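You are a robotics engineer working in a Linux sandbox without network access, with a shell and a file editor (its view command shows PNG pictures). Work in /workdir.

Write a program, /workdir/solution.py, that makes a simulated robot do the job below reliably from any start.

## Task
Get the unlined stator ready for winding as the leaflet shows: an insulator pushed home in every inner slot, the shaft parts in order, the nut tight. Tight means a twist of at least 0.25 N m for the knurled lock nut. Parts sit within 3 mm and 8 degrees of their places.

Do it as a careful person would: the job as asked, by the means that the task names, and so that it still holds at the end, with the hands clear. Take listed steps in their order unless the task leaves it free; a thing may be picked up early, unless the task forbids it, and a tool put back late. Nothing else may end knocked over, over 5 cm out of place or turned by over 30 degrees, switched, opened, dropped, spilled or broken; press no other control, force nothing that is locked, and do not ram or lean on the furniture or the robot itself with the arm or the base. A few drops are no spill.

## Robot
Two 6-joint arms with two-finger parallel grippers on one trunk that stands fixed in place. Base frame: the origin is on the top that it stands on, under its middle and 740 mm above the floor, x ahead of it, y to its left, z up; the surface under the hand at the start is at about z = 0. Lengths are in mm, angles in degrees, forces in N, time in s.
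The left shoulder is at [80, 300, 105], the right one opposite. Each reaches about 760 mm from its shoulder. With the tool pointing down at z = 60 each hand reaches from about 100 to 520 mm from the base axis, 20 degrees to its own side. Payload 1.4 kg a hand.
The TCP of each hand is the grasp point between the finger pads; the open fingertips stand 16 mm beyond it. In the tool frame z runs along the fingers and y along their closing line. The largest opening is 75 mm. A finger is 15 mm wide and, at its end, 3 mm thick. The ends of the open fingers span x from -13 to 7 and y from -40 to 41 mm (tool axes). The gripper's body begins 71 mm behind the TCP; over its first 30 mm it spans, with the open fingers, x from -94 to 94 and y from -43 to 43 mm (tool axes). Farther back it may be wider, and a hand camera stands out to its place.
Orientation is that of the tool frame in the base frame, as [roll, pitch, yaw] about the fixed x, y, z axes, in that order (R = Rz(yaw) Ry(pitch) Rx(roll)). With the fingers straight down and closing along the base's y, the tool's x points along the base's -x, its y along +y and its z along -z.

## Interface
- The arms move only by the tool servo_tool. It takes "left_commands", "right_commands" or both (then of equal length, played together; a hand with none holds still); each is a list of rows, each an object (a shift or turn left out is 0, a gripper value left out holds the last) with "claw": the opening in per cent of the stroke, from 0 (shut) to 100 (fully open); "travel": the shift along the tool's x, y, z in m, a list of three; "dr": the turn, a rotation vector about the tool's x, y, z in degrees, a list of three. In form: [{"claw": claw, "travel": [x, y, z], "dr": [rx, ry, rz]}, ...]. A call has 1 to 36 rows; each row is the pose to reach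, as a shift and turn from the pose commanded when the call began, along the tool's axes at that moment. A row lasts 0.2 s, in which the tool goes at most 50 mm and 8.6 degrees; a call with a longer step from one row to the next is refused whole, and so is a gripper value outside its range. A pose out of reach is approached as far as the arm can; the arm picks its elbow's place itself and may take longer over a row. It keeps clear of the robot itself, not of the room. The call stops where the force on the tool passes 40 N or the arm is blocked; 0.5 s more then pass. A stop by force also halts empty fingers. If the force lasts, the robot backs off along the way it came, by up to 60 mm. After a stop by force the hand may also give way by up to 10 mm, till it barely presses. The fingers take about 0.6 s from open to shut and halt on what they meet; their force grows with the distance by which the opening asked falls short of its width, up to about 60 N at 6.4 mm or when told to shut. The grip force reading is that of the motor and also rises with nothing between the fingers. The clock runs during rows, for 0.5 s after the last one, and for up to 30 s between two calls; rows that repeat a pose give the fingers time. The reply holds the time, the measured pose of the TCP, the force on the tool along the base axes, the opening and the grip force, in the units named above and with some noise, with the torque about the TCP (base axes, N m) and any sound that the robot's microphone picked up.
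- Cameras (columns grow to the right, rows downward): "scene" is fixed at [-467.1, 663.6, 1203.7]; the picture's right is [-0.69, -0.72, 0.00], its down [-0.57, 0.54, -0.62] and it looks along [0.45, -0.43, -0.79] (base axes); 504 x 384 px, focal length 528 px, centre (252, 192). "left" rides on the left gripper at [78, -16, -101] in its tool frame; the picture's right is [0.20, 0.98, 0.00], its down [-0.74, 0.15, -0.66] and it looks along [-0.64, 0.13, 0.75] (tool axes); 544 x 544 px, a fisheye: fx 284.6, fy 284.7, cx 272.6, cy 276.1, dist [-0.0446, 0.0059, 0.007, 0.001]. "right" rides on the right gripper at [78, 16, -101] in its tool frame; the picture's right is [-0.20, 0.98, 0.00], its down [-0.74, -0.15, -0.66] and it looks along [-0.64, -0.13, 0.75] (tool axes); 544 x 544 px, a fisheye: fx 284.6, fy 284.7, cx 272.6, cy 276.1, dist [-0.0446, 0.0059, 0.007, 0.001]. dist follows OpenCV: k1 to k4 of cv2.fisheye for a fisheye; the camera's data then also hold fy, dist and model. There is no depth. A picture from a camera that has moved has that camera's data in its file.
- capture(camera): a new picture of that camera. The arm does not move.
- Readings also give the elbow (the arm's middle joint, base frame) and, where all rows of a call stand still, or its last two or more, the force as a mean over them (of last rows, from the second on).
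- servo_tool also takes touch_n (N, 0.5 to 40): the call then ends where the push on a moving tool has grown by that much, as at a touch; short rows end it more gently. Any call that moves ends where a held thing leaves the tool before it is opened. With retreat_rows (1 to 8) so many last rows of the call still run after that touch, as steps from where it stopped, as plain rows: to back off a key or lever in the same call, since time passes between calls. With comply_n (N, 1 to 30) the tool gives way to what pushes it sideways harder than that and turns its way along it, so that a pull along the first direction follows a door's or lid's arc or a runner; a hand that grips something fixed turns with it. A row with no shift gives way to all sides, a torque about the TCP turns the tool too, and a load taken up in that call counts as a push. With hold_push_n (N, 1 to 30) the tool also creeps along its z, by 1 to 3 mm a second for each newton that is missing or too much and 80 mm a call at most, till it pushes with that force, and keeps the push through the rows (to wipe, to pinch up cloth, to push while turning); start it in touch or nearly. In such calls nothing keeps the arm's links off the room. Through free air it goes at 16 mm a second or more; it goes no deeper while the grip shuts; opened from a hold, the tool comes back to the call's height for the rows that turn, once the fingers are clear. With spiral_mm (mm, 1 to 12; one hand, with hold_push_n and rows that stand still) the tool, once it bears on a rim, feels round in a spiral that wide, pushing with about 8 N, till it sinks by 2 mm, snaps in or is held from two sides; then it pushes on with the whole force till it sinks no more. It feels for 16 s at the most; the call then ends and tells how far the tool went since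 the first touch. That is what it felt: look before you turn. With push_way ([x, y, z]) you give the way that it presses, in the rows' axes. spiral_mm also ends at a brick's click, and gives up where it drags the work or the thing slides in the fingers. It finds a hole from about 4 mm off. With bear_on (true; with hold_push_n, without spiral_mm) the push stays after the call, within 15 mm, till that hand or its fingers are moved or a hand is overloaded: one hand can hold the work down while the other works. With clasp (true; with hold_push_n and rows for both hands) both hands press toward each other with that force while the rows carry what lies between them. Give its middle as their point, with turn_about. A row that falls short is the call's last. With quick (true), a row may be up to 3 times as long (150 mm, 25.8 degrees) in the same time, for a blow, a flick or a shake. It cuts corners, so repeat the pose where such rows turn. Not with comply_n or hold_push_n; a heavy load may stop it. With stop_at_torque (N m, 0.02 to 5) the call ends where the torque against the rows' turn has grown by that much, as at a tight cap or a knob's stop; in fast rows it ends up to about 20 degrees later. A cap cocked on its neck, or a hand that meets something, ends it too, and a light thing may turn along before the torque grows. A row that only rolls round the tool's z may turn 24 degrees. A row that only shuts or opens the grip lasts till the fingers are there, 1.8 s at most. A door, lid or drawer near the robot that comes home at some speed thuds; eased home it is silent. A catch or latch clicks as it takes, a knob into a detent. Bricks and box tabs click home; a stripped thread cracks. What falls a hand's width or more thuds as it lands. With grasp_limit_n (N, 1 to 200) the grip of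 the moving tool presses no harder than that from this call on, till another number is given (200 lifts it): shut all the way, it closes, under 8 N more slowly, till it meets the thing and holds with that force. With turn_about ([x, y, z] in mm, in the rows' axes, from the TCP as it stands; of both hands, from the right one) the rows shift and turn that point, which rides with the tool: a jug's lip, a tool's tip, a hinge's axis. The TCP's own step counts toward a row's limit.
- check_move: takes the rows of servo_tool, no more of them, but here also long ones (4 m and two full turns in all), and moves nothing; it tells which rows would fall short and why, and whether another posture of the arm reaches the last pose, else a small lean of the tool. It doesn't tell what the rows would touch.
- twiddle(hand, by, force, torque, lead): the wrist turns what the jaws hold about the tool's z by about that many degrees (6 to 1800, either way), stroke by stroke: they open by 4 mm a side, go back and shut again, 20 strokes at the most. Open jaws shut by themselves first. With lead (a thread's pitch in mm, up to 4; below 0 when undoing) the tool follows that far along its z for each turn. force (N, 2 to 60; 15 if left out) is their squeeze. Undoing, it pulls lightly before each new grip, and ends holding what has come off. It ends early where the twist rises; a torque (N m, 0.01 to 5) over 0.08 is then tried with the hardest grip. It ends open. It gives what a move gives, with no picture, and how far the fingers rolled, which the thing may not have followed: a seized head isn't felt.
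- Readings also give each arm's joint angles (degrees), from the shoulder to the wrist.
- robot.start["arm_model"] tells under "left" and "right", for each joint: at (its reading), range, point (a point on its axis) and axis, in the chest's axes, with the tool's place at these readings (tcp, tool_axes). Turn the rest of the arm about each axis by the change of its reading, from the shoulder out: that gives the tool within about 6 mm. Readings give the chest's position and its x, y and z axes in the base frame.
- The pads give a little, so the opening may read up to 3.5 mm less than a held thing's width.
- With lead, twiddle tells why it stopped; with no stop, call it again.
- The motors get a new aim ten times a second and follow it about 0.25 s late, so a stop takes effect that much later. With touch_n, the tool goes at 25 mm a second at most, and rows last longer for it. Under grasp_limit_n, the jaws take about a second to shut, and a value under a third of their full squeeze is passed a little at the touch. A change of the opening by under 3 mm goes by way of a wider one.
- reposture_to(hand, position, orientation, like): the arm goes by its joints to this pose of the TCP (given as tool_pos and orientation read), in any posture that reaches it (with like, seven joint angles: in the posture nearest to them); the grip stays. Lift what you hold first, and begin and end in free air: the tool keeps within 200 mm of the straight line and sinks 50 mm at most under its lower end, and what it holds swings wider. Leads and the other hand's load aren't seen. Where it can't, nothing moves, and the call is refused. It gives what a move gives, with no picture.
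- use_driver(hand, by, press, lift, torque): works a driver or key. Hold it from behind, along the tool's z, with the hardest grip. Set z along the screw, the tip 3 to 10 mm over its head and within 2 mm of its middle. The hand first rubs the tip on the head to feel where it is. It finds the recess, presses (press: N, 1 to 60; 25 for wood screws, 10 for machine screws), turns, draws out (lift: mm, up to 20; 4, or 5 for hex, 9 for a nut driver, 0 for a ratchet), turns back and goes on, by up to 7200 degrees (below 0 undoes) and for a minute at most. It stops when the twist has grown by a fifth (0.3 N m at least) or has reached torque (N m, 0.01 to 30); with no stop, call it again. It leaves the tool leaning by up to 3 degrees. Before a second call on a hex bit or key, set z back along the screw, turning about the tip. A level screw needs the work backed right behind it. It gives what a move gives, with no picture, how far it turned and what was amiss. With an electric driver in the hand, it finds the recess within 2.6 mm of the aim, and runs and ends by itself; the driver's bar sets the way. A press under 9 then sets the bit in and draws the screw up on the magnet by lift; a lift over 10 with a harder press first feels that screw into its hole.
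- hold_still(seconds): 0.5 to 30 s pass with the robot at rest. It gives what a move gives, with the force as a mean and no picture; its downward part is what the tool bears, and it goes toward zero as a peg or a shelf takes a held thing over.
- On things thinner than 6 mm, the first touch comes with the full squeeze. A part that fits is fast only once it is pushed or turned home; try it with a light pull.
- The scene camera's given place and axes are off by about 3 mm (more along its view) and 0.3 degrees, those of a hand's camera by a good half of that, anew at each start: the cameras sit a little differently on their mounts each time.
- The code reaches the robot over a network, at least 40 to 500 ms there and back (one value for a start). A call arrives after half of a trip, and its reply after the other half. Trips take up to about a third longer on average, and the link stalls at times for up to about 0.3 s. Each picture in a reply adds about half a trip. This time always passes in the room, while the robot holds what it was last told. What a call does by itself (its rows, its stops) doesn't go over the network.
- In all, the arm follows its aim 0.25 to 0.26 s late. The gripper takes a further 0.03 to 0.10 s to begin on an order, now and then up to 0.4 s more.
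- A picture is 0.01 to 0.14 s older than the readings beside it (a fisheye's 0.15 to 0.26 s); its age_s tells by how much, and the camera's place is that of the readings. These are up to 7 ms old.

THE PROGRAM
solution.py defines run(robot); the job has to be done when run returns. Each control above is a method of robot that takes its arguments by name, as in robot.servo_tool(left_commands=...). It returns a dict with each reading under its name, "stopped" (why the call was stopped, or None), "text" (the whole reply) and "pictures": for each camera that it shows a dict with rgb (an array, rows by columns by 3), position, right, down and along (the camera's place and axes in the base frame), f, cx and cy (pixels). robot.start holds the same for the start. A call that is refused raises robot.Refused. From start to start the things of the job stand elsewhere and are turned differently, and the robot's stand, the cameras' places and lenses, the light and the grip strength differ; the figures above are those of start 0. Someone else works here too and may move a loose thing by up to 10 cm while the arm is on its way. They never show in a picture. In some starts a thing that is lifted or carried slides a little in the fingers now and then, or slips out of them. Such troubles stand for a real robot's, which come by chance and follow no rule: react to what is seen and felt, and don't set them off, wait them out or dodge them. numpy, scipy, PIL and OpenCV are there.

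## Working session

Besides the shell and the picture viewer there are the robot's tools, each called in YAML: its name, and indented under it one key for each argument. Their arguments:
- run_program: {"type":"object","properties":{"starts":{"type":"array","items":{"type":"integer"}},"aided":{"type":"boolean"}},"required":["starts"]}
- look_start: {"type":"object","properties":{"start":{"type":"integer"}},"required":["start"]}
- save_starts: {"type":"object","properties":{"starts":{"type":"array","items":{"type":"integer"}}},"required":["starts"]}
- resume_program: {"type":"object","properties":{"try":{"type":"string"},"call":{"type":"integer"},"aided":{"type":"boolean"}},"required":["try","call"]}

Start 0 reads:
time: 0.0
left_tool_pos: [398.1, 294.9, 120.1]
left_orientation: [-179.3, -0.4, -179.9]
left_ft_force: [0.0, 0.4, -0.1]
left_wrist_torque: [0.0, -0.03, 0.0]
left_grip_width: 75.0
left_grip_force: 0.2
left_joint angles: [0.4, 25.1, 0.0, 75.0, 80.3, 89.3, 0.5]
left_elbow: [192.1, 299.1, 343.5]
right_tool_pos: [397.2, -294.4, 125.0]
right_orientation: [179.3, -0.8, 179.8]
right_ft_force: [-0.4, 0.0, 0.4]
right_wrist_torque: [0.0, 0.0, -0.02]
right_grip_width: 75.0
right_grip_force: 0.0
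right_joint angles: [0.5, 25.4, 0.0, 73.6, 81.8, 89.3, 0.7]
right_elbow: [196.2, -297.3, 343.5]
chest position: [-0.0, -0.0, 105.2]
chest axes: [[1.0, 0.0, 0.0], [0.0, 1.0, 0.0], [0.0, 0.0, 1.0]]
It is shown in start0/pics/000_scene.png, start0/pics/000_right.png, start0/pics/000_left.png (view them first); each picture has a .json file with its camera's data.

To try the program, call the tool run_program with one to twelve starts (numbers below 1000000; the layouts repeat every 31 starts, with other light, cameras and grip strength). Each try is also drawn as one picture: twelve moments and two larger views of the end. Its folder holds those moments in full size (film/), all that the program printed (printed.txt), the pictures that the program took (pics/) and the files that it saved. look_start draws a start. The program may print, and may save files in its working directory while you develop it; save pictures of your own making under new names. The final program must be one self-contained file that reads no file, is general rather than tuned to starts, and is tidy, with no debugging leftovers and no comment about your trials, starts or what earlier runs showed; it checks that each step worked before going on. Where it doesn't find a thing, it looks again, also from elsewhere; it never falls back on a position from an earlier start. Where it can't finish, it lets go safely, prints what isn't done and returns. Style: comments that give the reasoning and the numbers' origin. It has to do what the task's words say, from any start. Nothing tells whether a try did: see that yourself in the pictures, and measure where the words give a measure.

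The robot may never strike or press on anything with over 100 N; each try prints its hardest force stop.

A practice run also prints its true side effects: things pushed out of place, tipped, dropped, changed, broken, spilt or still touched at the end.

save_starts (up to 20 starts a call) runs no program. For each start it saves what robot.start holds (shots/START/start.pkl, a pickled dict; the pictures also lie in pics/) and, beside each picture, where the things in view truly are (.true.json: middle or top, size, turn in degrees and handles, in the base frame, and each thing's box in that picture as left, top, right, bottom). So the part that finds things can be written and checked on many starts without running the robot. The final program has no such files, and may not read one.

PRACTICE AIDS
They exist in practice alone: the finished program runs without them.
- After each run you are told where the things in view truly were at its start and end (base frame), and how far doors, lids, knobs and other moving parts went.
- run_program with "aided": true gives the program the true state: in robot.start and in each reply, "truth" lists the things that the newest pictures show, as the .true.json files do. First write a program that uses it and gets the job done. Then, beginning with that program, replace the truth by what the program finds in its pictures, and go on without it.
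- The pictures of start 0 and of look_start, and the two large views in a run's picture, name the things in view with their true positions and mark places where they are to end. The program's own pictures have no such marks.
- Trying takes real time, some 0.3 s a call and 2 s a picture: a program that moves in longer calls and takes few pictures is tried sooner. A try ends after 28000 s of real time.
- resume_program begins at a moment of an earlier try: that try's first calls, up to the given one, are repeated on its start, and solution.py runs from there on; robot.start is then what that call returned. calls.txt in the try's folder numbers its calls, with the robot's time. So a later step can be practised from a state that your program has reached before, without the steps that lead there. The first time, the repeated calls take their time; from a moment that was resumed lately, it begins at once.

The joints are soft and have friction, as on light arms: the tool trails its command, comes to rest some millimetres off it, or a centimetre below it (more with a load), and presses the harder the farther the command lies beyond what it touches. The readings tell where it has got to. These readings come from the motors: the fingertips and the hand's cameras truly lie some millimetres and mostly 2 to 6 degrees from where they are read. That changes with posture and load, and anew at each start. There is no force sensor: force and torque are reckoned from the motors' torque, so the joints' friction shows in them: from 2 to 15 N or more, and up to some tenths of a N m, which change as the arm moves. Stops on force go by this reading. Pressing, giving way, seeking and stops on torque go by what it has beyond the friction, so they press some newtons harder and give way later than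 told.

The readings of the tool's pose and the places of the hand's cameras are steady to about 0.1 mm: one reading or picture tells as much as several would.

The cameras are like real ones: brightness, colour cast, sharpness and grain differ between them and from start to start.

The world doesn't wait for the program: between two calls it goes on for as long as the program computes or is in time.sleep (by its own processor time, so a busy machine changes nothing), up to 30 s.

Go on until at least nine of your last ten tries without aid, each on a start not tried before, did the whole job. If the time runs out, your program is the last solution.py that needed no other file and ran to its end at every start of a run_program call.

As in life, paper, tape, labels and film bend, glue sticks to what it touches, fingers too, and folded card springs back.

```bash
cd /workdir; ls -laR . | head -60; cat start0/pics/*.json; nproc; free -g; python3 -c "import sys,cv2,scipy,numpy;print(sys.version,cv2.__version__,scipy.__version__,numpy.__version__)"
```

```text
.:
total 16
drwxr-xr-x  4 agent agent 4096 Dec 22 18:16 .
drwxr-xr-x 22 root  root  4096 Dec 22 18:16 ..
drwxr-xr-x  2 agent agent 4096 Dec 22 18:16 pics
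drwxr-xr-x  3 agent agent 4096 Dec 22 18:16 start0

./pics:
total 8
drwxr-xr-x 2 agent agent 4096 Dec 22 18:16 .
drwxr-xr-x 4 agent agent 4096 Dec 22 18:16 ..

./start0:
total 12
drwxr-xr-x 3 agent agent 4096 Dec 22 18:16 .
drwxr-xr-x 4 agent agent 4096 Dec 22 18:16 ..
drwxr-xr-x 2 agent agent 4096 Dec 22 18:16 pics

./start0/pics:
total 1004
drwxr-xr-x 2 agent agent   4096 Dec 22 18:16 .
drwxr-xr-x 3 agent agent   4096 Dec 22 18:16 ..
-rw-r--r-- 1 agent agent    269 Jan  1  1970 000_left.json
-rw-r--r-- 1 agent agent 344793 Jan  1  1970 000_left.png
-rw-r--r-- 1 agent agent    271 Jan  1  1970 000_right.json
-rw-r--r-- 1 agent agent 352787 Jan  1  1970 000_right.png
-rw-r--r-- 1 agent agent    198 Jan  1  1970 000_scene.json
-rw-r--r-- 1 agent agent 301737 Jan  1  1970 000_scene.png
{"position": [320.2, 280.8, 222.0], "right": [-0.2043, 0.9789, -0.0106], "down": [0.7432, 0.1622, 0.649], "along": [0.6371, 0.1247, -0.7607], "f": 284.6, "cx": 272.6, "cy": 276.1, "fy": 284.7, "dist": [-0.0446, 0.0059, 0.007, 0.001], "model": "fisheye", "age_s": 0.188}{"position": [321.0, -279.6, 226.5], "right": [0.2069, 0.9783, 0.0096], "down": [0.7468, -0.1643, 0.6443], "along": [0.6319, -0.1261, -0.7646], "f": 284.6, "cx": 272.6, "cy": 276.1, "fy": 284.7, "dist": [-0.0446, 0.0059, 0.007, 0.001], "model": "fisheye", "age_s": 0.187}{"position": [-467.1, 663.6, 1203.7], "right": [-0.6896, -0.7242, 0.0], "down": [-0.5695, 0.5423, -0.6177], "along": [0.4473, -0.4259, -0.7864], "f": 527.5, "cx": 252.0, "cy": 192.0, "age_s": 0.064}2
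               total        used        free      shared  buff/cache   available
Mem:               3           0           3           0           0           3
Swap:              0           0           0
3.13.15 (main, Aug  5 2026, 12:25:43) [GCC 15.3.0] 4.12.0 1.16.1 2.3.5
```

View /workdir/start0/pics/000_scene.png

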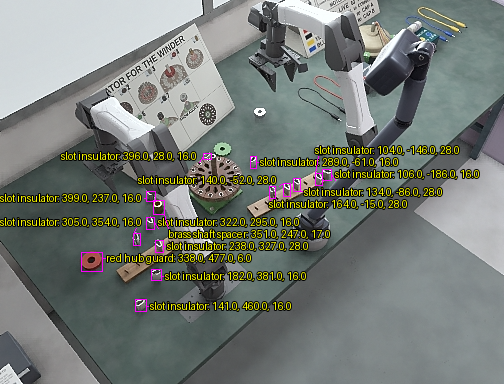

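View /workdir/start0/pics/000_right.png

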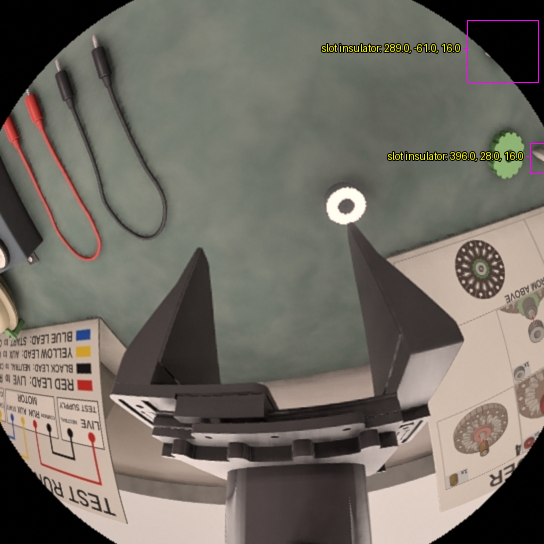

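View /workdir/start0/pics/000_left.png

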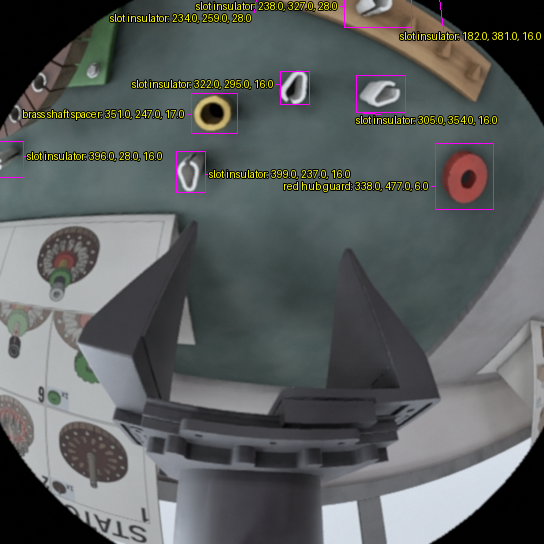

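save_starts:
  starts: [0,1,2,3,4,5,6,7,8,9,10,11,12,13,14,15,16,17,18,19]

```text
shots/0: start.pkl, pics/000_scene.true.json, pics/000_right.true.json, pics/000_left.true.json
shots/1: start.pkl, pics/000_scene.true.json, pics/000_right.true.json, pics/000_left.true.json
shots/2: start.pkl, pics/000_scene.true.json, pics/000_right.true.json, pics/000_left.true.json
shots/3: start.pkl, pics/000_scene.true.json, pics/000_right.true.json, pics/000_left.true.json
shots/4: start.pkl, pics/000_scene.true.json, pics/000_right.true.json, pics/000_left.true.json
shots/5: start.pkl, pics/000_scene.true.json, pics/000_right.true.json, pics/000_left.true.json
shots/6: start.pkl, pics/000_scene.true.json, pics/000_right.true.json, pics/000_left.true.json
shots/7: start.pkl, pics/000_scene.true.json, pics/000_right.true.json, pics/000_left.true.json
shots/8: start.pkl, pics/000_scene.true.json, pics/000_right.true.json, pics/000_left.true.json
shots/9: start.pkl, pics/000_scene.true.json, pics/000_right.true.json, pics/000_left.true.json
shots/10: start.pkl, pics/000_scene.true.json, pics/000_right.true.json, pics/000_left.true.json
shots/11: start.pkl, pics/000_scene.true.json, pics/000_right.true.json, pics/000_left.true.json
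shots/12: start.pkl, pics/000_scene.true.json, pics/000_right.true.json, pics/000_left.true.json
shots/13: start.pkl, pics/000_scene.true.json, pics/000_right.true.json, pics/000_left.true.json
shots/14: start.pkl, pics/000_scene.true.json, pics/000_right.true.json, pics/000_left.true.json
shots/15: start.pkl, pics/000_scene.true.json, pics/000_right.true.json, pics/000_left.true.json
shots/16: start.pkl, pics/000_scene.true.json, pics/000_right.true.json, pics/000_left.true.json
shots/17: start.pkl, pics/000_scene.true.json, pics/000_right.true.json, pics/000_left.true.json
shots/18: start.pkl, pics/000_scene.true.json, pics/000_right.true.json, pics/000_left.true.json
shots/19: start.pkl, pics/000_scene.true.json, pics/000_right.true.json, pics/000_left.true.json
```

look_start:
  start: 1

```text
time: 0.0
left_tool_pos: [397.9, 294.8, 116.1]
left_orientation: [-179.2, -0.5, -179.9]
left_ft_force: [0.2, -0.8, -0.3]
left_wrist_torque: [0.01, 0.01, 0.01]
left_grip_width: 75.0
left_grip_force: 0.1
left_joint angles: [0.4, 25.1, 0.0, 76.0, 79.4, 89.2, 0.5]
left_elbow: [189.1, 296.9, 345.1]
right_tool_pos: [398.4, -295.0, 120.8]
right_orientation: [179.4, -1.1, 179.8]
right_ft_force: [-0.2, 0.3, 0.7]
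right_wrist_torque: [0.0, 0.03, -0.04]
right_grip_width: 75.0
right_grip_force: 0.0
right_joint angles: [0.5, 25.9, 0.0, 73.8, 81.4, 89.4, 0.6]
right_elbow: [195.8, -297.6, 342.7]
chest position: [-0.1, -0.0, 104.9]
chest axes: [[1.0, 0.0, 0.0], [0.0, 1.0, 0.0], [0.0, 0.0, 1.0]]
pictures: runs/002_start1/pics/000_scene.png, runs/002_start1/pics/000_right.png, runs/002_start1/pics/000_left.png
```

```bash
cd /workdir; cat shots/0/pics/000_scene.true.json; echo; cat shots/1/pics/000_scene.true.json; echo; python3 -c "
import pickle
d=pickle.load(open('shots/0/start.pkl','rb'))
for k,v in d.items():
    if k!='pictures': print(k,':',v)
for k,v in d['pictures'].items(): print(k,{a:(b if a!='rgb' else b.shape) for a,b in v.items()})
"
```

```text
{"time_s": 0.0, "things": [{"name": "slot insulator", "centre": [141.0, 460.0, 16.0], "size": [23.0, 15.0, 32.0], "yaw": 78.0, "tilt": 0, "foot_top_z": [0.0, 32.0], "box": [135, 299, 146, 311]}, {"name": "slot insulator", "centre": [182.0, 381.0, 16.0], "size": [23.0, 15.0, 32.0], "yaw": -119.0, "tilt": 0, "foot_top_z": [0.0, 32.0], "box": [151, 269, 161, 280]}, {"name": "slot insulator", "centre": [305.0, 354.0, 16.0], "size": [23.0, 15.0, 32.0], "yaw": 147.0, "tilt": 0, "foot_top_z": [0.0, 32.0], "box": [133, 233, 140, 245]}, {"name": "slot insulator", "centre": [238.0, 327.0, 28.0], "size": [23.0, 15.0, 32.0], "yaw": -4.0, "tilt": 0, "foot_top_z": [12.0, 44.0], "box": [155, 240, 163, 252]}, {"name": "slot insulator", "centre": [322.0, 295.0, 16.0], "size": [23.0, 15.0, 32.0], "yaw": -4.0, "tilt": 0, "foot_top_z": [0.0, 32.0], "box": [146, 217, 154, 229]}, {"name": "slot insulator", "centre": [234.0, 259.0, 28.0], "size": [23.0, 15.0, 32.0], "yaw": -4.0, "tilt": 0, "foot_top_z": [12.0, 44.0]}, {"name": "slot insulator", "centre":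 [399.0, 237.0, 16.0], "size": [23.0, 15.0, 32.0], "yaw": -169.0, "tilt": 0, "foot_top_z": [0.0, 32.0], "box": [146, 191, 155, 201]}, {"name": "slot insulator", "centre": [396.0, 28.0, 16.0], "size": [23.0, 15.0, 32.0], "yaw": 84.0, "tilt": 0, "foot_top_z": [0.0, 32.0], "box": [203, 153, 211, 159]}, {"name": "slot insulator", "centre": [289.0, -61.0, 16.0], "size": [23.0, 15.0, 32.0], "yaw": -75.0, "tilt": 0, "foot_top_z": [0.0, 32.0], "box": [250, 156, 256, 168]}, {"name": "slot insulator", "centre": [164.0, -15.0, 28.0], "size": [23.0, 15.0, 32.0], "yaw": 163.0, "tilt": 0, "foot_top_z": [12.0, 44.0], "box": [269, 186, 275, 198]}, {"name": "slot insulator", "centre": [140.0, -52.0, 28.0], "size": [23.0, 15.0, 32.0], "yaw": -11.0, "tilt": 0, "foot_top_z": [12.0, 44.0], "box": [283, 183, 290, 196]}, {"name": "slot insulator", "centre": [134.0, -86.0, 28.0], "size": [23.0, 15.0, 32.0], "yaw": -11.0, "tilt": 0, "foot_top_z": [12.0, 44.0], "box": [293, 178, 300, 191]}, {"name": "slot insulator", "centre": [104.0, -146.0, 28.0], "size": [23.0, 15.0, 32.0], "yaw": -13.0, "tilt": 0, "foot_top_z": [12.0, 44.0], "box": [315, 173, 322, 185]}, {"name": "slot insulator", "centre": [106.0, -186.0, 16.0], "size": [23.0, 15.0, 32.0], "yaw": -143.0, "tilt": 0, "foot_top_z": [0.0, 32.0], "box": [322, 169, 331, 180]}, {"name": "red hub guard", "centre": [338.0, 477.0, 6.0], "size": [52.0, 52.0, 12.0], "yaw": -139.0, "tilt": 0, "foot_top_z": [0.0, 12.0], "box": [81, 252, 102, 271]}, {"name": "brass shaft spacer", "centre": [351.0, 247.0, 17.0], "size": [25.0, 24.0, 34.0], "yaw": 120.0, "tilt": 0, "foot_top_z": [0.0, 34.0], "box": [153, 200, 164, 214]}]}
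{"time_s": 0.0, "things": [{"name": "slot insulator", "centre": [299.0, 414.0, 16.0], "size": [23.0, 15.0, 32.0], "yaw": 12.0, "tilt": 0, "foot_top_z": [0.0, 32.0], "box": [110, 130, 119, 145]}, {"name": "slot insulator", "centre": [193.0, 328.0, 16.0], "size": [23.0, 15.0, 32.0], "yaw": -4.0, "tilt": 0, "foot_top_z": [0.0, 32.0], "box": [107, 171, 118, 187]}, {"name": "slot insulator", "centre": [154.0, 298.0, 16.0], "size": [23.0, 15.0, 32.0], "yaw": 67.0, "tilt": 0, "foot_top_z": [0.0, 32.0], "box": [106, 188, 116, 204]}, {"name": "slot insulator", "centre": [341.0, 271.0, 16.0], "size": [23.0, 15.0, 32.0], "yaw": -98.0, "tilt": 0, "foot_top_z": [0.0, 32.0], "box": [168, 141, 178, 156]}, {"name": "slot insulator", "centre": [312.0, 230.0, 16.0], "size": [23.0, 15.0, 32.0], "yaw": -22.0, "tilt": 0, "foot_top_z": [0.0, 32.0], "box": [175, 155, 185, 170]}, {"name": "slot insulator", "centre": [296.0, 165.0, 16.0], "size": [23.0, 15.0, 32.0], "yaw": -138.0, "tilt": 0, "foot_top_z": [0.0, 32.0], "box": [196, 169, 203, 186]}, {"name": "slot insulator", "centre": [145.0, -5.0, 16.0], "size": [23.0, 15.0, 32.0], "yaw": -154.0, "tilt": 0, "foot_top_z": [0.0, 32.0], "box": [223, 250, 231, 268]}, {"name": "slot insulator", "centre": [135.0, -105.0, 16.0], "size": [23.0, 15.0, 32.0], "yaw": 4.0, "tilt": 0, "foot_top_z": [0.0, 32.0], "box": [265, 277, 275, 295]}, {"name": "slot insulator", "centre": [212.0, -153.0, 28.0], "size": [23.0, 15.0, 32.0], "yaw": -5.0, "tilt": 0, "foot_top_z": [12.0, 44.0], "box": [307, 255, 317, 272]}, {"name": "slot insulator", "centre": [360.0, -143.0, 16.0], "size": [23.0, 15.0, 32.0], "yaw": 79.0, "tilt": 0, "foot_top_z": [0.0, 32.0], "box": [333, 206, 344, 221]}, {"name": "slot insulator", "centre": [207.0, -220.0, 28.0], "size": [23.0, 15.0, 32.0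], "yaw": -5.0, "tilt": 0, "foot_top_z": [12.0, 44.0], "box": [338, 272, 349, 290]}, {"name": "slot insulator", "centre": [204.0, -254.0, 28.0], "size": [23.0, 15.0, 32.0], "yaw": -5.0, "tilt": 0, "foot_top_z": [12.0, 44.0], "box": [354, 282, 365, 300]}, {"name": "slot insulator", "centre": [299.0, -243.0, 16.0], "size": [23.0, 15.0, 32.0], "yaw": -9.0, "tilt": 0, "foot_top_z": [0.0, 32.0], "box": [367, 246, 378, 263]}, {"name": "slot insulator", "centre": [350.0, -343.0, 16.0], "size": [23.0, 15.0, 32.0], "yaw": 96.0, "tilt": 0, "foot_top_z": [0.0, 32.0], "box": [422, 250, 438, 265]}, {"name": "red hub guard", "centre": [290.0, -115.0, 6.0], "size": [52.0, 52.0, 12.0], "yaw": -91.0, "tilt": 0, "foot_top_z": [0.0, 12.0], "box": [298, 223, 324, 246]}, {"name": "brass shaft spacer", "centre": [394.0, 218.0, 17.0], "size": [25.0, 24.0, 34.0], "yaw": 175.0, "tilt": 0, "foot_top_z": [0.0, 34.0], "box": [199, 135, 211, 152]}]}
stopped : None
text : time: 0.0
left_tool_pos: [398.1, 294.9, 120.1]
left_orientation: [-179.3, -0.4, -179.9]
left_ft_force: [0.0, 0.4, -0.1]
left_wrist_torque: [0.0, -0.03, 0.0]
left_grip_width: 75.0
left_grip_force: 0.2
left_joint angles: [0.4, 25.1, 0.0, 75.0, 80.3, 89.3, 0.5]
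left_elbow: [192.1, 299.1, 343.5]
right_tool_pos: [397.2, -294.4, 125.0]
right_orientation: [179.3, -0.8, 179.8]
right_ft_force: [-0.4, 0.0, 0.4]
right_wrist_torque: [0.0, 0.0, -0.02]
right_grip_width: 75.0
right_grip_force: 0.0
right_joint angles: [0.5, 25.4, 0.0, 73.6, 81.8, 89.3, 0.7]
right_elbow: [196.2, -297.3, 343.5]
chest position: [-0.0, -0.0, 105.2]
chest axes: [[1.0, 0.0, 0.0], [0.0, 1.0, 0.0], [0.0, 0.0, 1.0]]
time : 0.0
left_tool_pos : [398.1, 294.9, 120.1]
left_orientation : [-179.3, -0.4, -179.9]
left_ft_force : [0.0, 0.4, -0.1]
left_wrist_torque : [0.0, -0.03, 0.0]
left_grip_width : 75.0
left_grip_force : 0.2
left_joint angles : [0.4, 25.1, 0.0, 75.0, 80.3, 89.3, 0.5]
left_elbow : [192.1, 299.1, 343.5]
right_tool_pos : [397.2, -294.4, 125.0]
right_orientation : [179.3, -0.8, 179.8]
right_ft_force : [-0.4, 0.0, 0.4]
right_wrist_torque : [0.0, 0.0, -0.02]
right_grip_width : 75.0
right_grip_force : 0.0
right_joint angles : [0.5, 25.4, 0.0, 73.6, 81.8, 89.3, 0.7]
right_elbow : [196.2, -297.3, 343.5]
chest position : [-0.0, -0.0, 105.2]
chest axes : [[1.0, 0.0, 0.0], [0.0, 1.0, 0.0], [0.0, 0.0, 1.0]]
arm_model : {'left': {'at': [0.45, 25.13, 0.0, 74.95, 80.34, 89.29, 0.55], 'range': [[-148.0, 173.0], [-88.0, 118.0], [0.0, 0.0], [2.0, 175.0], [-88.0, 88.0], [2.0, 178.0], [-118.0, 118.0]], 'point': [[60.0, 300.0, -40.9], [80.0, 299.8, 0.0], [80.0, 299.8, 0.0], [192.1, 298.9, 239.0], [443.8, 297.0, 255.2], [482.8, 296.7, 180.9], [443.0, 296.6, 145.9]], 'axis': [[0.0, 0.0, -1.0], [0.0078, 1.0, 0.0], [0.0, 0.0, 0.0], [0.0078, 1.0, 0.0], [0.0078, 1.0, 0.0], [0.9999, -0.0078, -0.0074], [0.0075, 0.0124, 0.9999]], 'slides': [False, False, False, False, False, False, False], 'tcp': [398.1, 294.9, 15.2], 'tool_axes': [[-1.0, -0.0018, 0.0075], [-0.0019, 0.9999, -0.0124], [-0.0075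, -0.0124, -0.9999]]}, 'right': {'at': [0.51, 25.4, 0.0, 73.6, 81.77, 89.28, 0.71], 'range': [[-148.0, 173.0], [-88.0, 118.0], [0.0, 0.0], [2.0, 175.0], [-88.0, 88.0], [2.0, 178.0], [-118.0, 118.0]], 'point': [[60.0, -300.0, -40.9], [80.0, -299.8, 0.0], [80.0, -299.8, 0.0], [193.2, -298.8, 238.5], [444.6, -296.6, 259.4], [483.1, -296.3, 184.9], [443.1, -296.2, 150.2]], 'axis': [[0.0, 0.0, 1.0], [-0.0088, 1.0, 0.0], [0.0, 0.0, 0.0], [-0.0088, 1.0, 0.0], [-0.0088, 1.0, 0.0], [-0.9999, -0.0088, 0.0135], [-0.0136, 0.0124, -0.9998]], 'slides': [False, False, False, False, False, False, False], 'tcp': [397.3, -294.4, 19.8], 'tool_axes': [[-0.9999, 0.0035, 0.0137], [0.0037, 0.9999, 0.0124], [-0.0136, 0.0124, -0.9998]]}}
scene {'position': array([-467.1,  663.6, 1203.7]), 'right': array([-0.6896, -0.7242,  0.    ]), 'down': array([-0.5695,  0.5423, -0.6177]), 'along': array([ 0.4473, -0.4259, -0.7864]), 'f': 527.5, 'cx': 252.0, 'cy': 192.0, 'age_s': 0.064, 'rgb': (384, 504, 3)}
right {'position': array([ 321. , -279.6,  226.5]), 'right': array([0.2069, 0.9783, 0.0096]), 'down': array([ 0.7468, -0.1643,  0.6443]), 'along': array([ 0.6319, -0.1261, -0.7646]), 'f': 284.6, 'cx': 272.6, 'cy': 276.1, 'fy': 284.7, 'dist': array([-0.0446,  0.0059,  0.007 ,  0.001 ]), 'model': 'fisheye', 'age_s': 0.187, 'rgb': (544, 544, 3)}
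left {'position': array([320.2, 280.8, 222. ]), 'right': array([-0.2043,  0.9789, -0.0106]), 'down': array([0.7432, 0.1622, 0.649 ]), 'along': array([ 0.6371,  0.1247, -0.7607]), 'f': 284.6, 'cx': 272.6, 'cy': 276.1, 'fy': 284.7, 'dist': array([-0.0446,  0.0059,  0.007 ,  0.001 ]), 'model': 'fisheye', 'age_s': 0.188, 'rgb': (544, 544, 3)}
```

View /workdir/runs/002_start1/pics/000_scene.png

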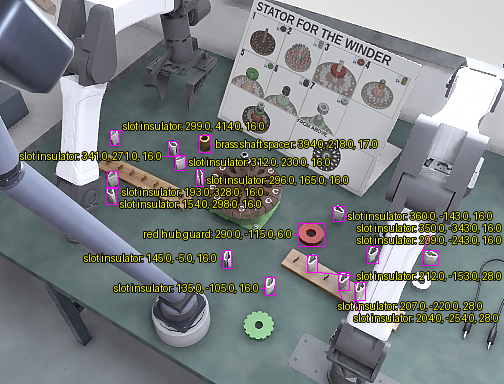

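```bash
cd /workdir; mkdir -p tmp; cat > tmp/mont.py <<'E'
import pickle,cv2,numpy as np,sys
for g in range(4):
    ims=[]
    for s in range(g*6,min(20,g*6+6)):
        d=pickle.load(open(f'shots/{s}/start.pkl','rb'))
        im=d['pictures']['scene']['rgb'][:,:,::-1].copy()
        print(s,im.shape,d['pictures']['scene']['position'],d['pictures']['scene']['f'],d['left_tool_pos'],d['right_tool_pos'],d['chest position'],d['pictures']['left']['f'],d['pictures']['left']['rgb'].shape)
        im=cv2.resize(im,(630,480),interpolation=cv2.INTER_CUBIC)
        cv2.putText(im,str(s),(5,25),0,0.8,(0,255,255),2)
        ims.append(im)
    while len(ims)<6: ims.append(ims[0]*0)
    cv2.imwrite(f'tmp/m{g}.png',np.vstack([np.hstack(ims[:3]),np.hstack(ims[3:])]))
E
python3 tmp/mont.py
```

```text
0 (384, 504, 3) [-467.1  663.6 1203.7] 527.5 [398.1, 294.9, 120.1] [397.2, -294.4, 125.0] [-0.0, -0.0, 105.2] 284.6 (544, 544, 3)
1 (384, 504, 3) [-304.8 -324.5  861.4] 511.4 [397.9, 294.8, 116.1] [398.4, -295.0, 120.8] [-0.1, -0.0, 104.9] 284.6 (544, 544, 3)
2 (384, 504, 3) [-380.   396.8  731.2] 503.9 [399.4, 294.0, 116.8] [396.3, -295.1, 127.5] [0.1, 0.1, 104.9] 284.6 (544, 544, 3)
3 (384, 504, 3) [-462.8 -382.  1244.2] 527.5 [398.9, 294.3, 115.5] [399.0, -294.6, 120.7] [-0.1, 0.0, 105.1] 284.6 (544, 544, 3)
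4 (384, 504, 3) [-397.8  812.   577.5] 478.3 [398.6, 294.9, 123.3] [397.1, -295.3, 125.7] [-0.0, -0.1, 104.9] 284.6 (544, 544, 3)
5 (384, 504, 3) [-196.7 -807.4 1175. ] 527.5 [396.6, 295.3, 115.2] [398.6, -295.3, 120.5] [0.1, -0.1, 105.1] 284.6 (544, 544, 3)
6 (384, 504, 3) [ -57.5 -616.4  810.2] 443.2 [393.6, 294.7, 120.8] [399.4, -294.7, 121.2] [-0.1, 0.0, 105.1] 284.6 (544, 544, 3)
7 (384, 504, 3) [-340.9 -424.2  840.4] 442.7 [398.5, 294.6, 121.0] [397.1, -294.3, 126.8] [0.0, -0.2, 105.2] 284.6 (544, 544, 3)
8 (384, 504, 3) [-156.5  -18.5 1094.7] 427.4 [392.2, 295.1, 109.6] [399.4, -295.1, 120.4] [0.1, 0.0, 105.0] 284.6 (544, 544, 3)
9 (384, 504, 3) [-157.6  404.2 1383. ] 527.5 [393.4, 294.5, 115.4] [400.1, -294.8, 120.0] [-0.0, 0.1, 105.1] 284.6 (544, 544, 3)
10 (384, 504, 3) [-189.2  427.2  912.1] 415.2 [392.2, 295.1, 126.7] [398.8, -294.8, 126.8] [-0.0, -0.0, 105.1] 284.6 (544, 544, 3)
11 (384, 504, 3) [-224.  -562.8  676. ] 436.1 [400.3, 294.3, 110.6] [398.7, -294.9, 120.6] [-0.1, -0.1, 105.0] 284.6 (544, 544, 3)
12 (384, 504, 3) [-201.5  366.6  864.7] 438.0 [392.2, 294.6, 122.4] [394.1, -294.4, 126.1] [-0.0, 0.0, 105.2] 284.6 (544, 544, 3)
13 (384, 504, 3) [ -78.1  198.6 1064.7] 375.2 [393.3, 295.3, 118.7] [398.8, -294.8, 120.8] [0.0, 0.2, 105.1] 284.6 (544, 544, 3)
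14 (384, 504, 3) [-338.2 -471.7  700.6] 422.1 [398.9, 294.5, 124.5] [397.7, -295.1, 126.7] [0.0, 0.1, 104.9] 284.6 (544, 544, 3)
15 (384, 504, 3) [-113.2  108.1 1051.5] 490.3 [398.0, 294.4, 116.0] [398.9, -294.6, 121.0] [0.0, -0.0, 105.2] 284.6 (544, 544, 3)
16 (384, 504, 3) [-226.7  647.6 1271.5] 527.5 [399.4, 294.8, 124.2] [388.8, -220.6, 125.7] [-0.0, -0.0, 105.2] 284.6 (544, 544, 3)
17 (384, 504, 3) [-207.6  553.9 1464.7] 462.3 [398.6, 294.8, 123.6] [393.7, -294.6, 119.3] [0.1, 0.1, 105.0] 284.6 (544, 544, 3)
18 (384, 504, 3) [-115.1 -439.2  936.3] 473.1 [395.3, 294.9, 115.5] [397.5, -294.7, 120.7] [-0.2, 0.1, 104.9] 284.6 (544, 544, 3)
19 (384, 504, 3) [-268.3 -735.1 1071.3] 527.5 [397.9, 294.8, 115.3] [397.7, -294.9, 120.8] [0.0, -0.0, 105.1] 284.6 (544, 544, 3)
```

View /workdir/tmp/m0.png

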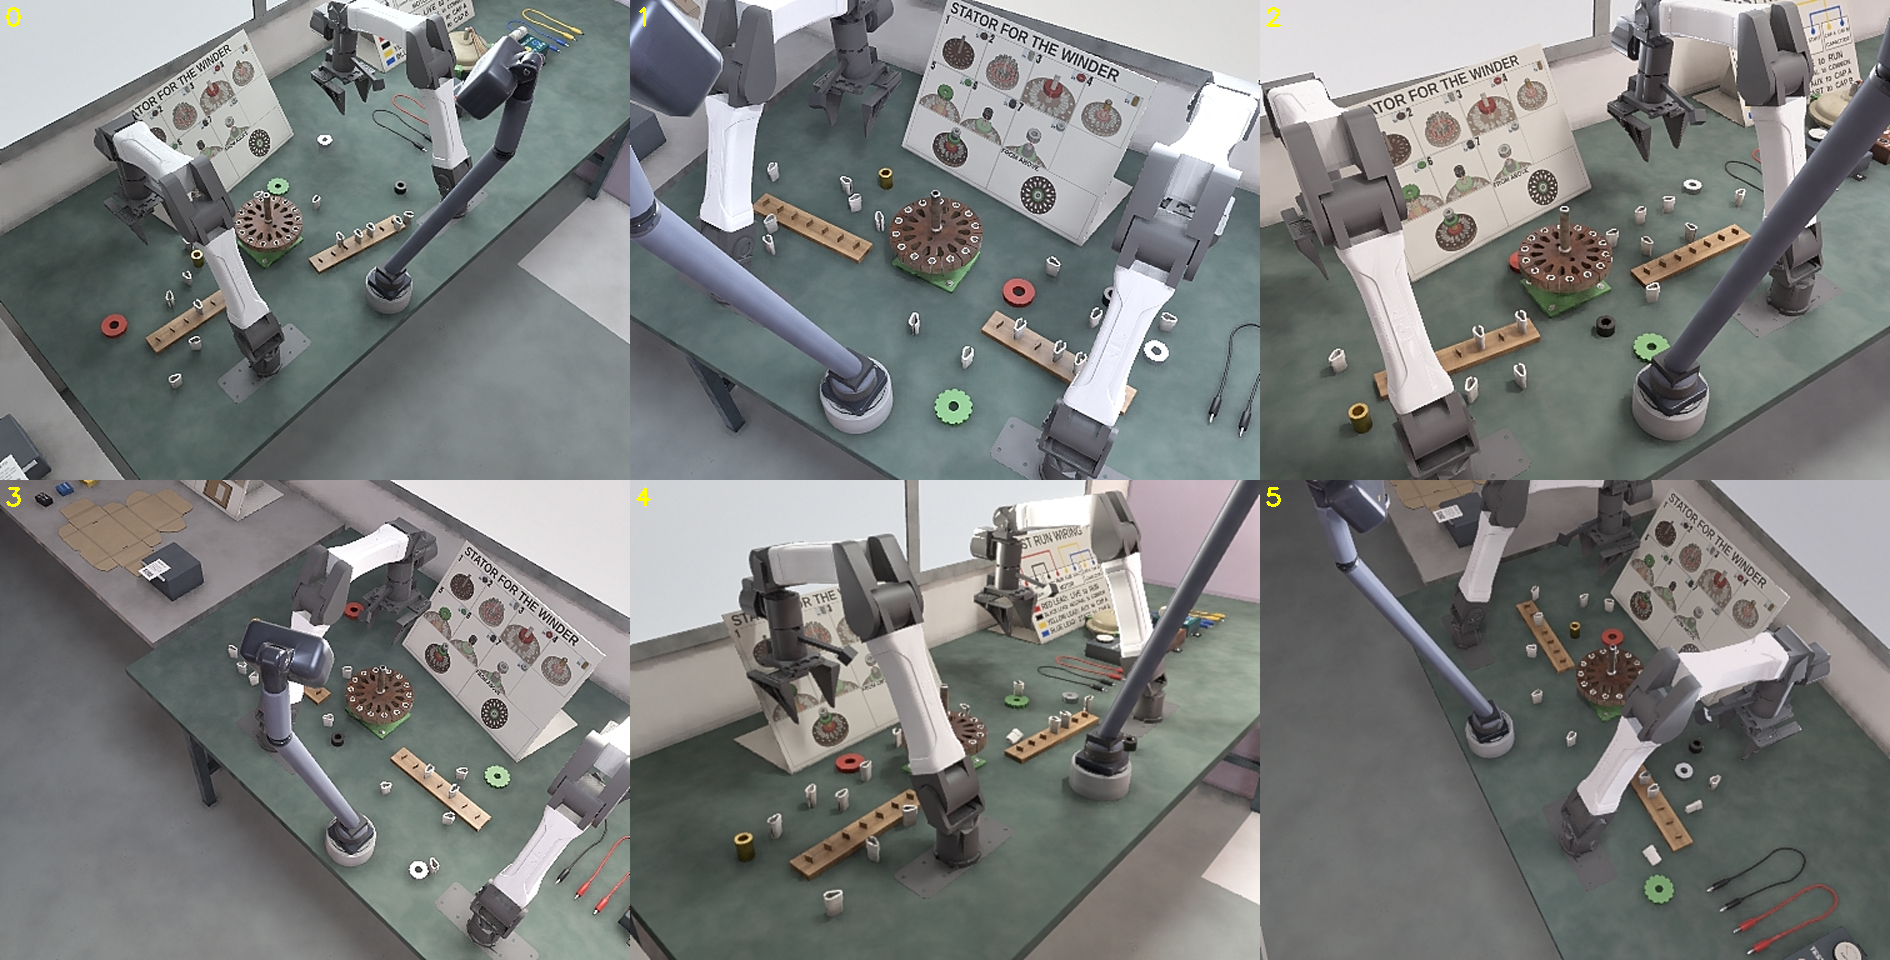

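View /workdir/tmp/m1.png

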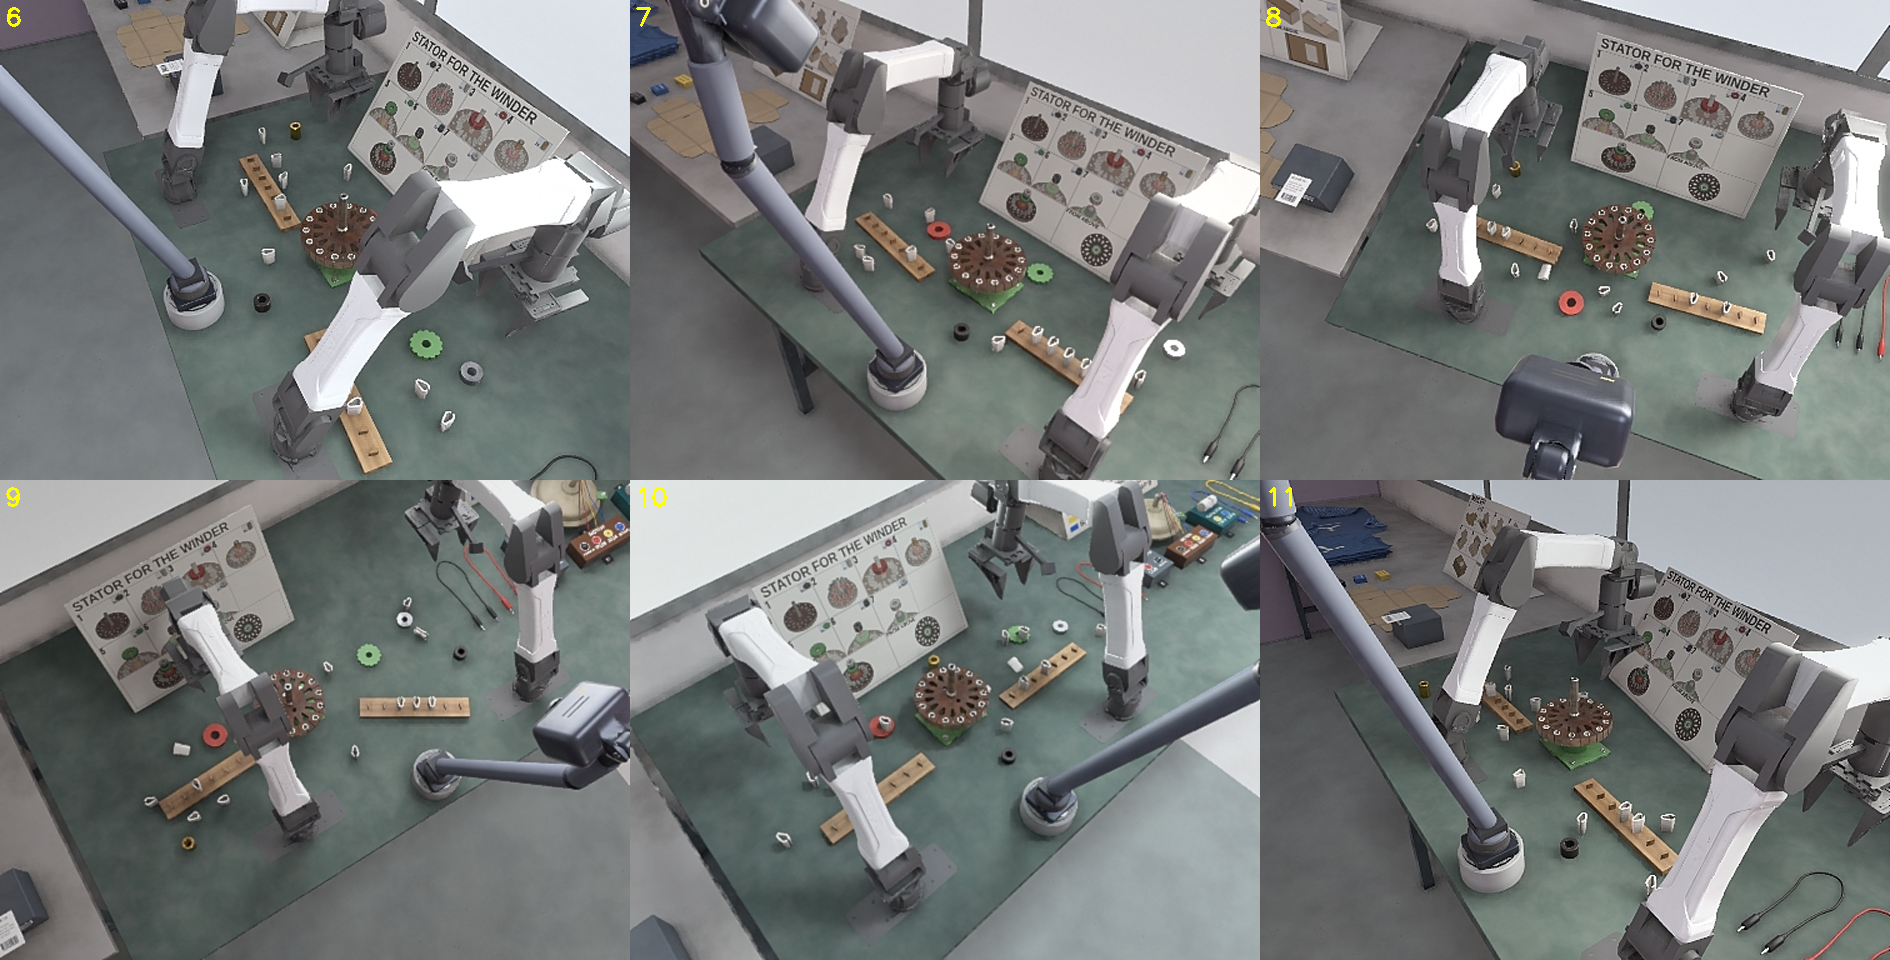

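save_starts:
  starts: [20,21,22,23,24,25,26,27,28,29,30]

```text
shots/20: start.pkl, pics/000_scene.true.json, pics/000_right.true.json, pics/000_left.true.json
shots/21: start.pkl, pics/000_scene.true.json, pics/000_right.true.json, pics/000_left.true.json
shots/22: start.pkl, pics/000_scene.true.json, pics/000_right.true.json, pics/000_left.true.json
shots/23: start.pkl, pics/000_scene.true.json, pics/000_right.true.json, pics/000_left.true.json
shots/24: start.pkl, pics/000_scene.true.json, pics/000_right.true.json, pics/000_left.true.json
shots/25: start.pkl, pics/000_scene.true.json, pics/000_right.true.json, pics/000_left.true.json
shots/26: start.pkl, pics/000_scene.true.json, pics/000_right.true.json, pics/000_left.true.json
shots/27: start.pkl, pics/000_scene.true.json, pics/000_right.true.json, pics/000_left.true.json
shots/28: start.pkl, pics/000_scene.true.json, pics/000_right.true.json, pics/000_left.true.json
shots/29: start.pkl, pics/000_scene.true.json, pics/000_right.true.json, pics/000_left.true.json
shots/30: start.pkl, pics/000_scene.true.json, pics/000_right.true.json, pics/000_left.true.json
```

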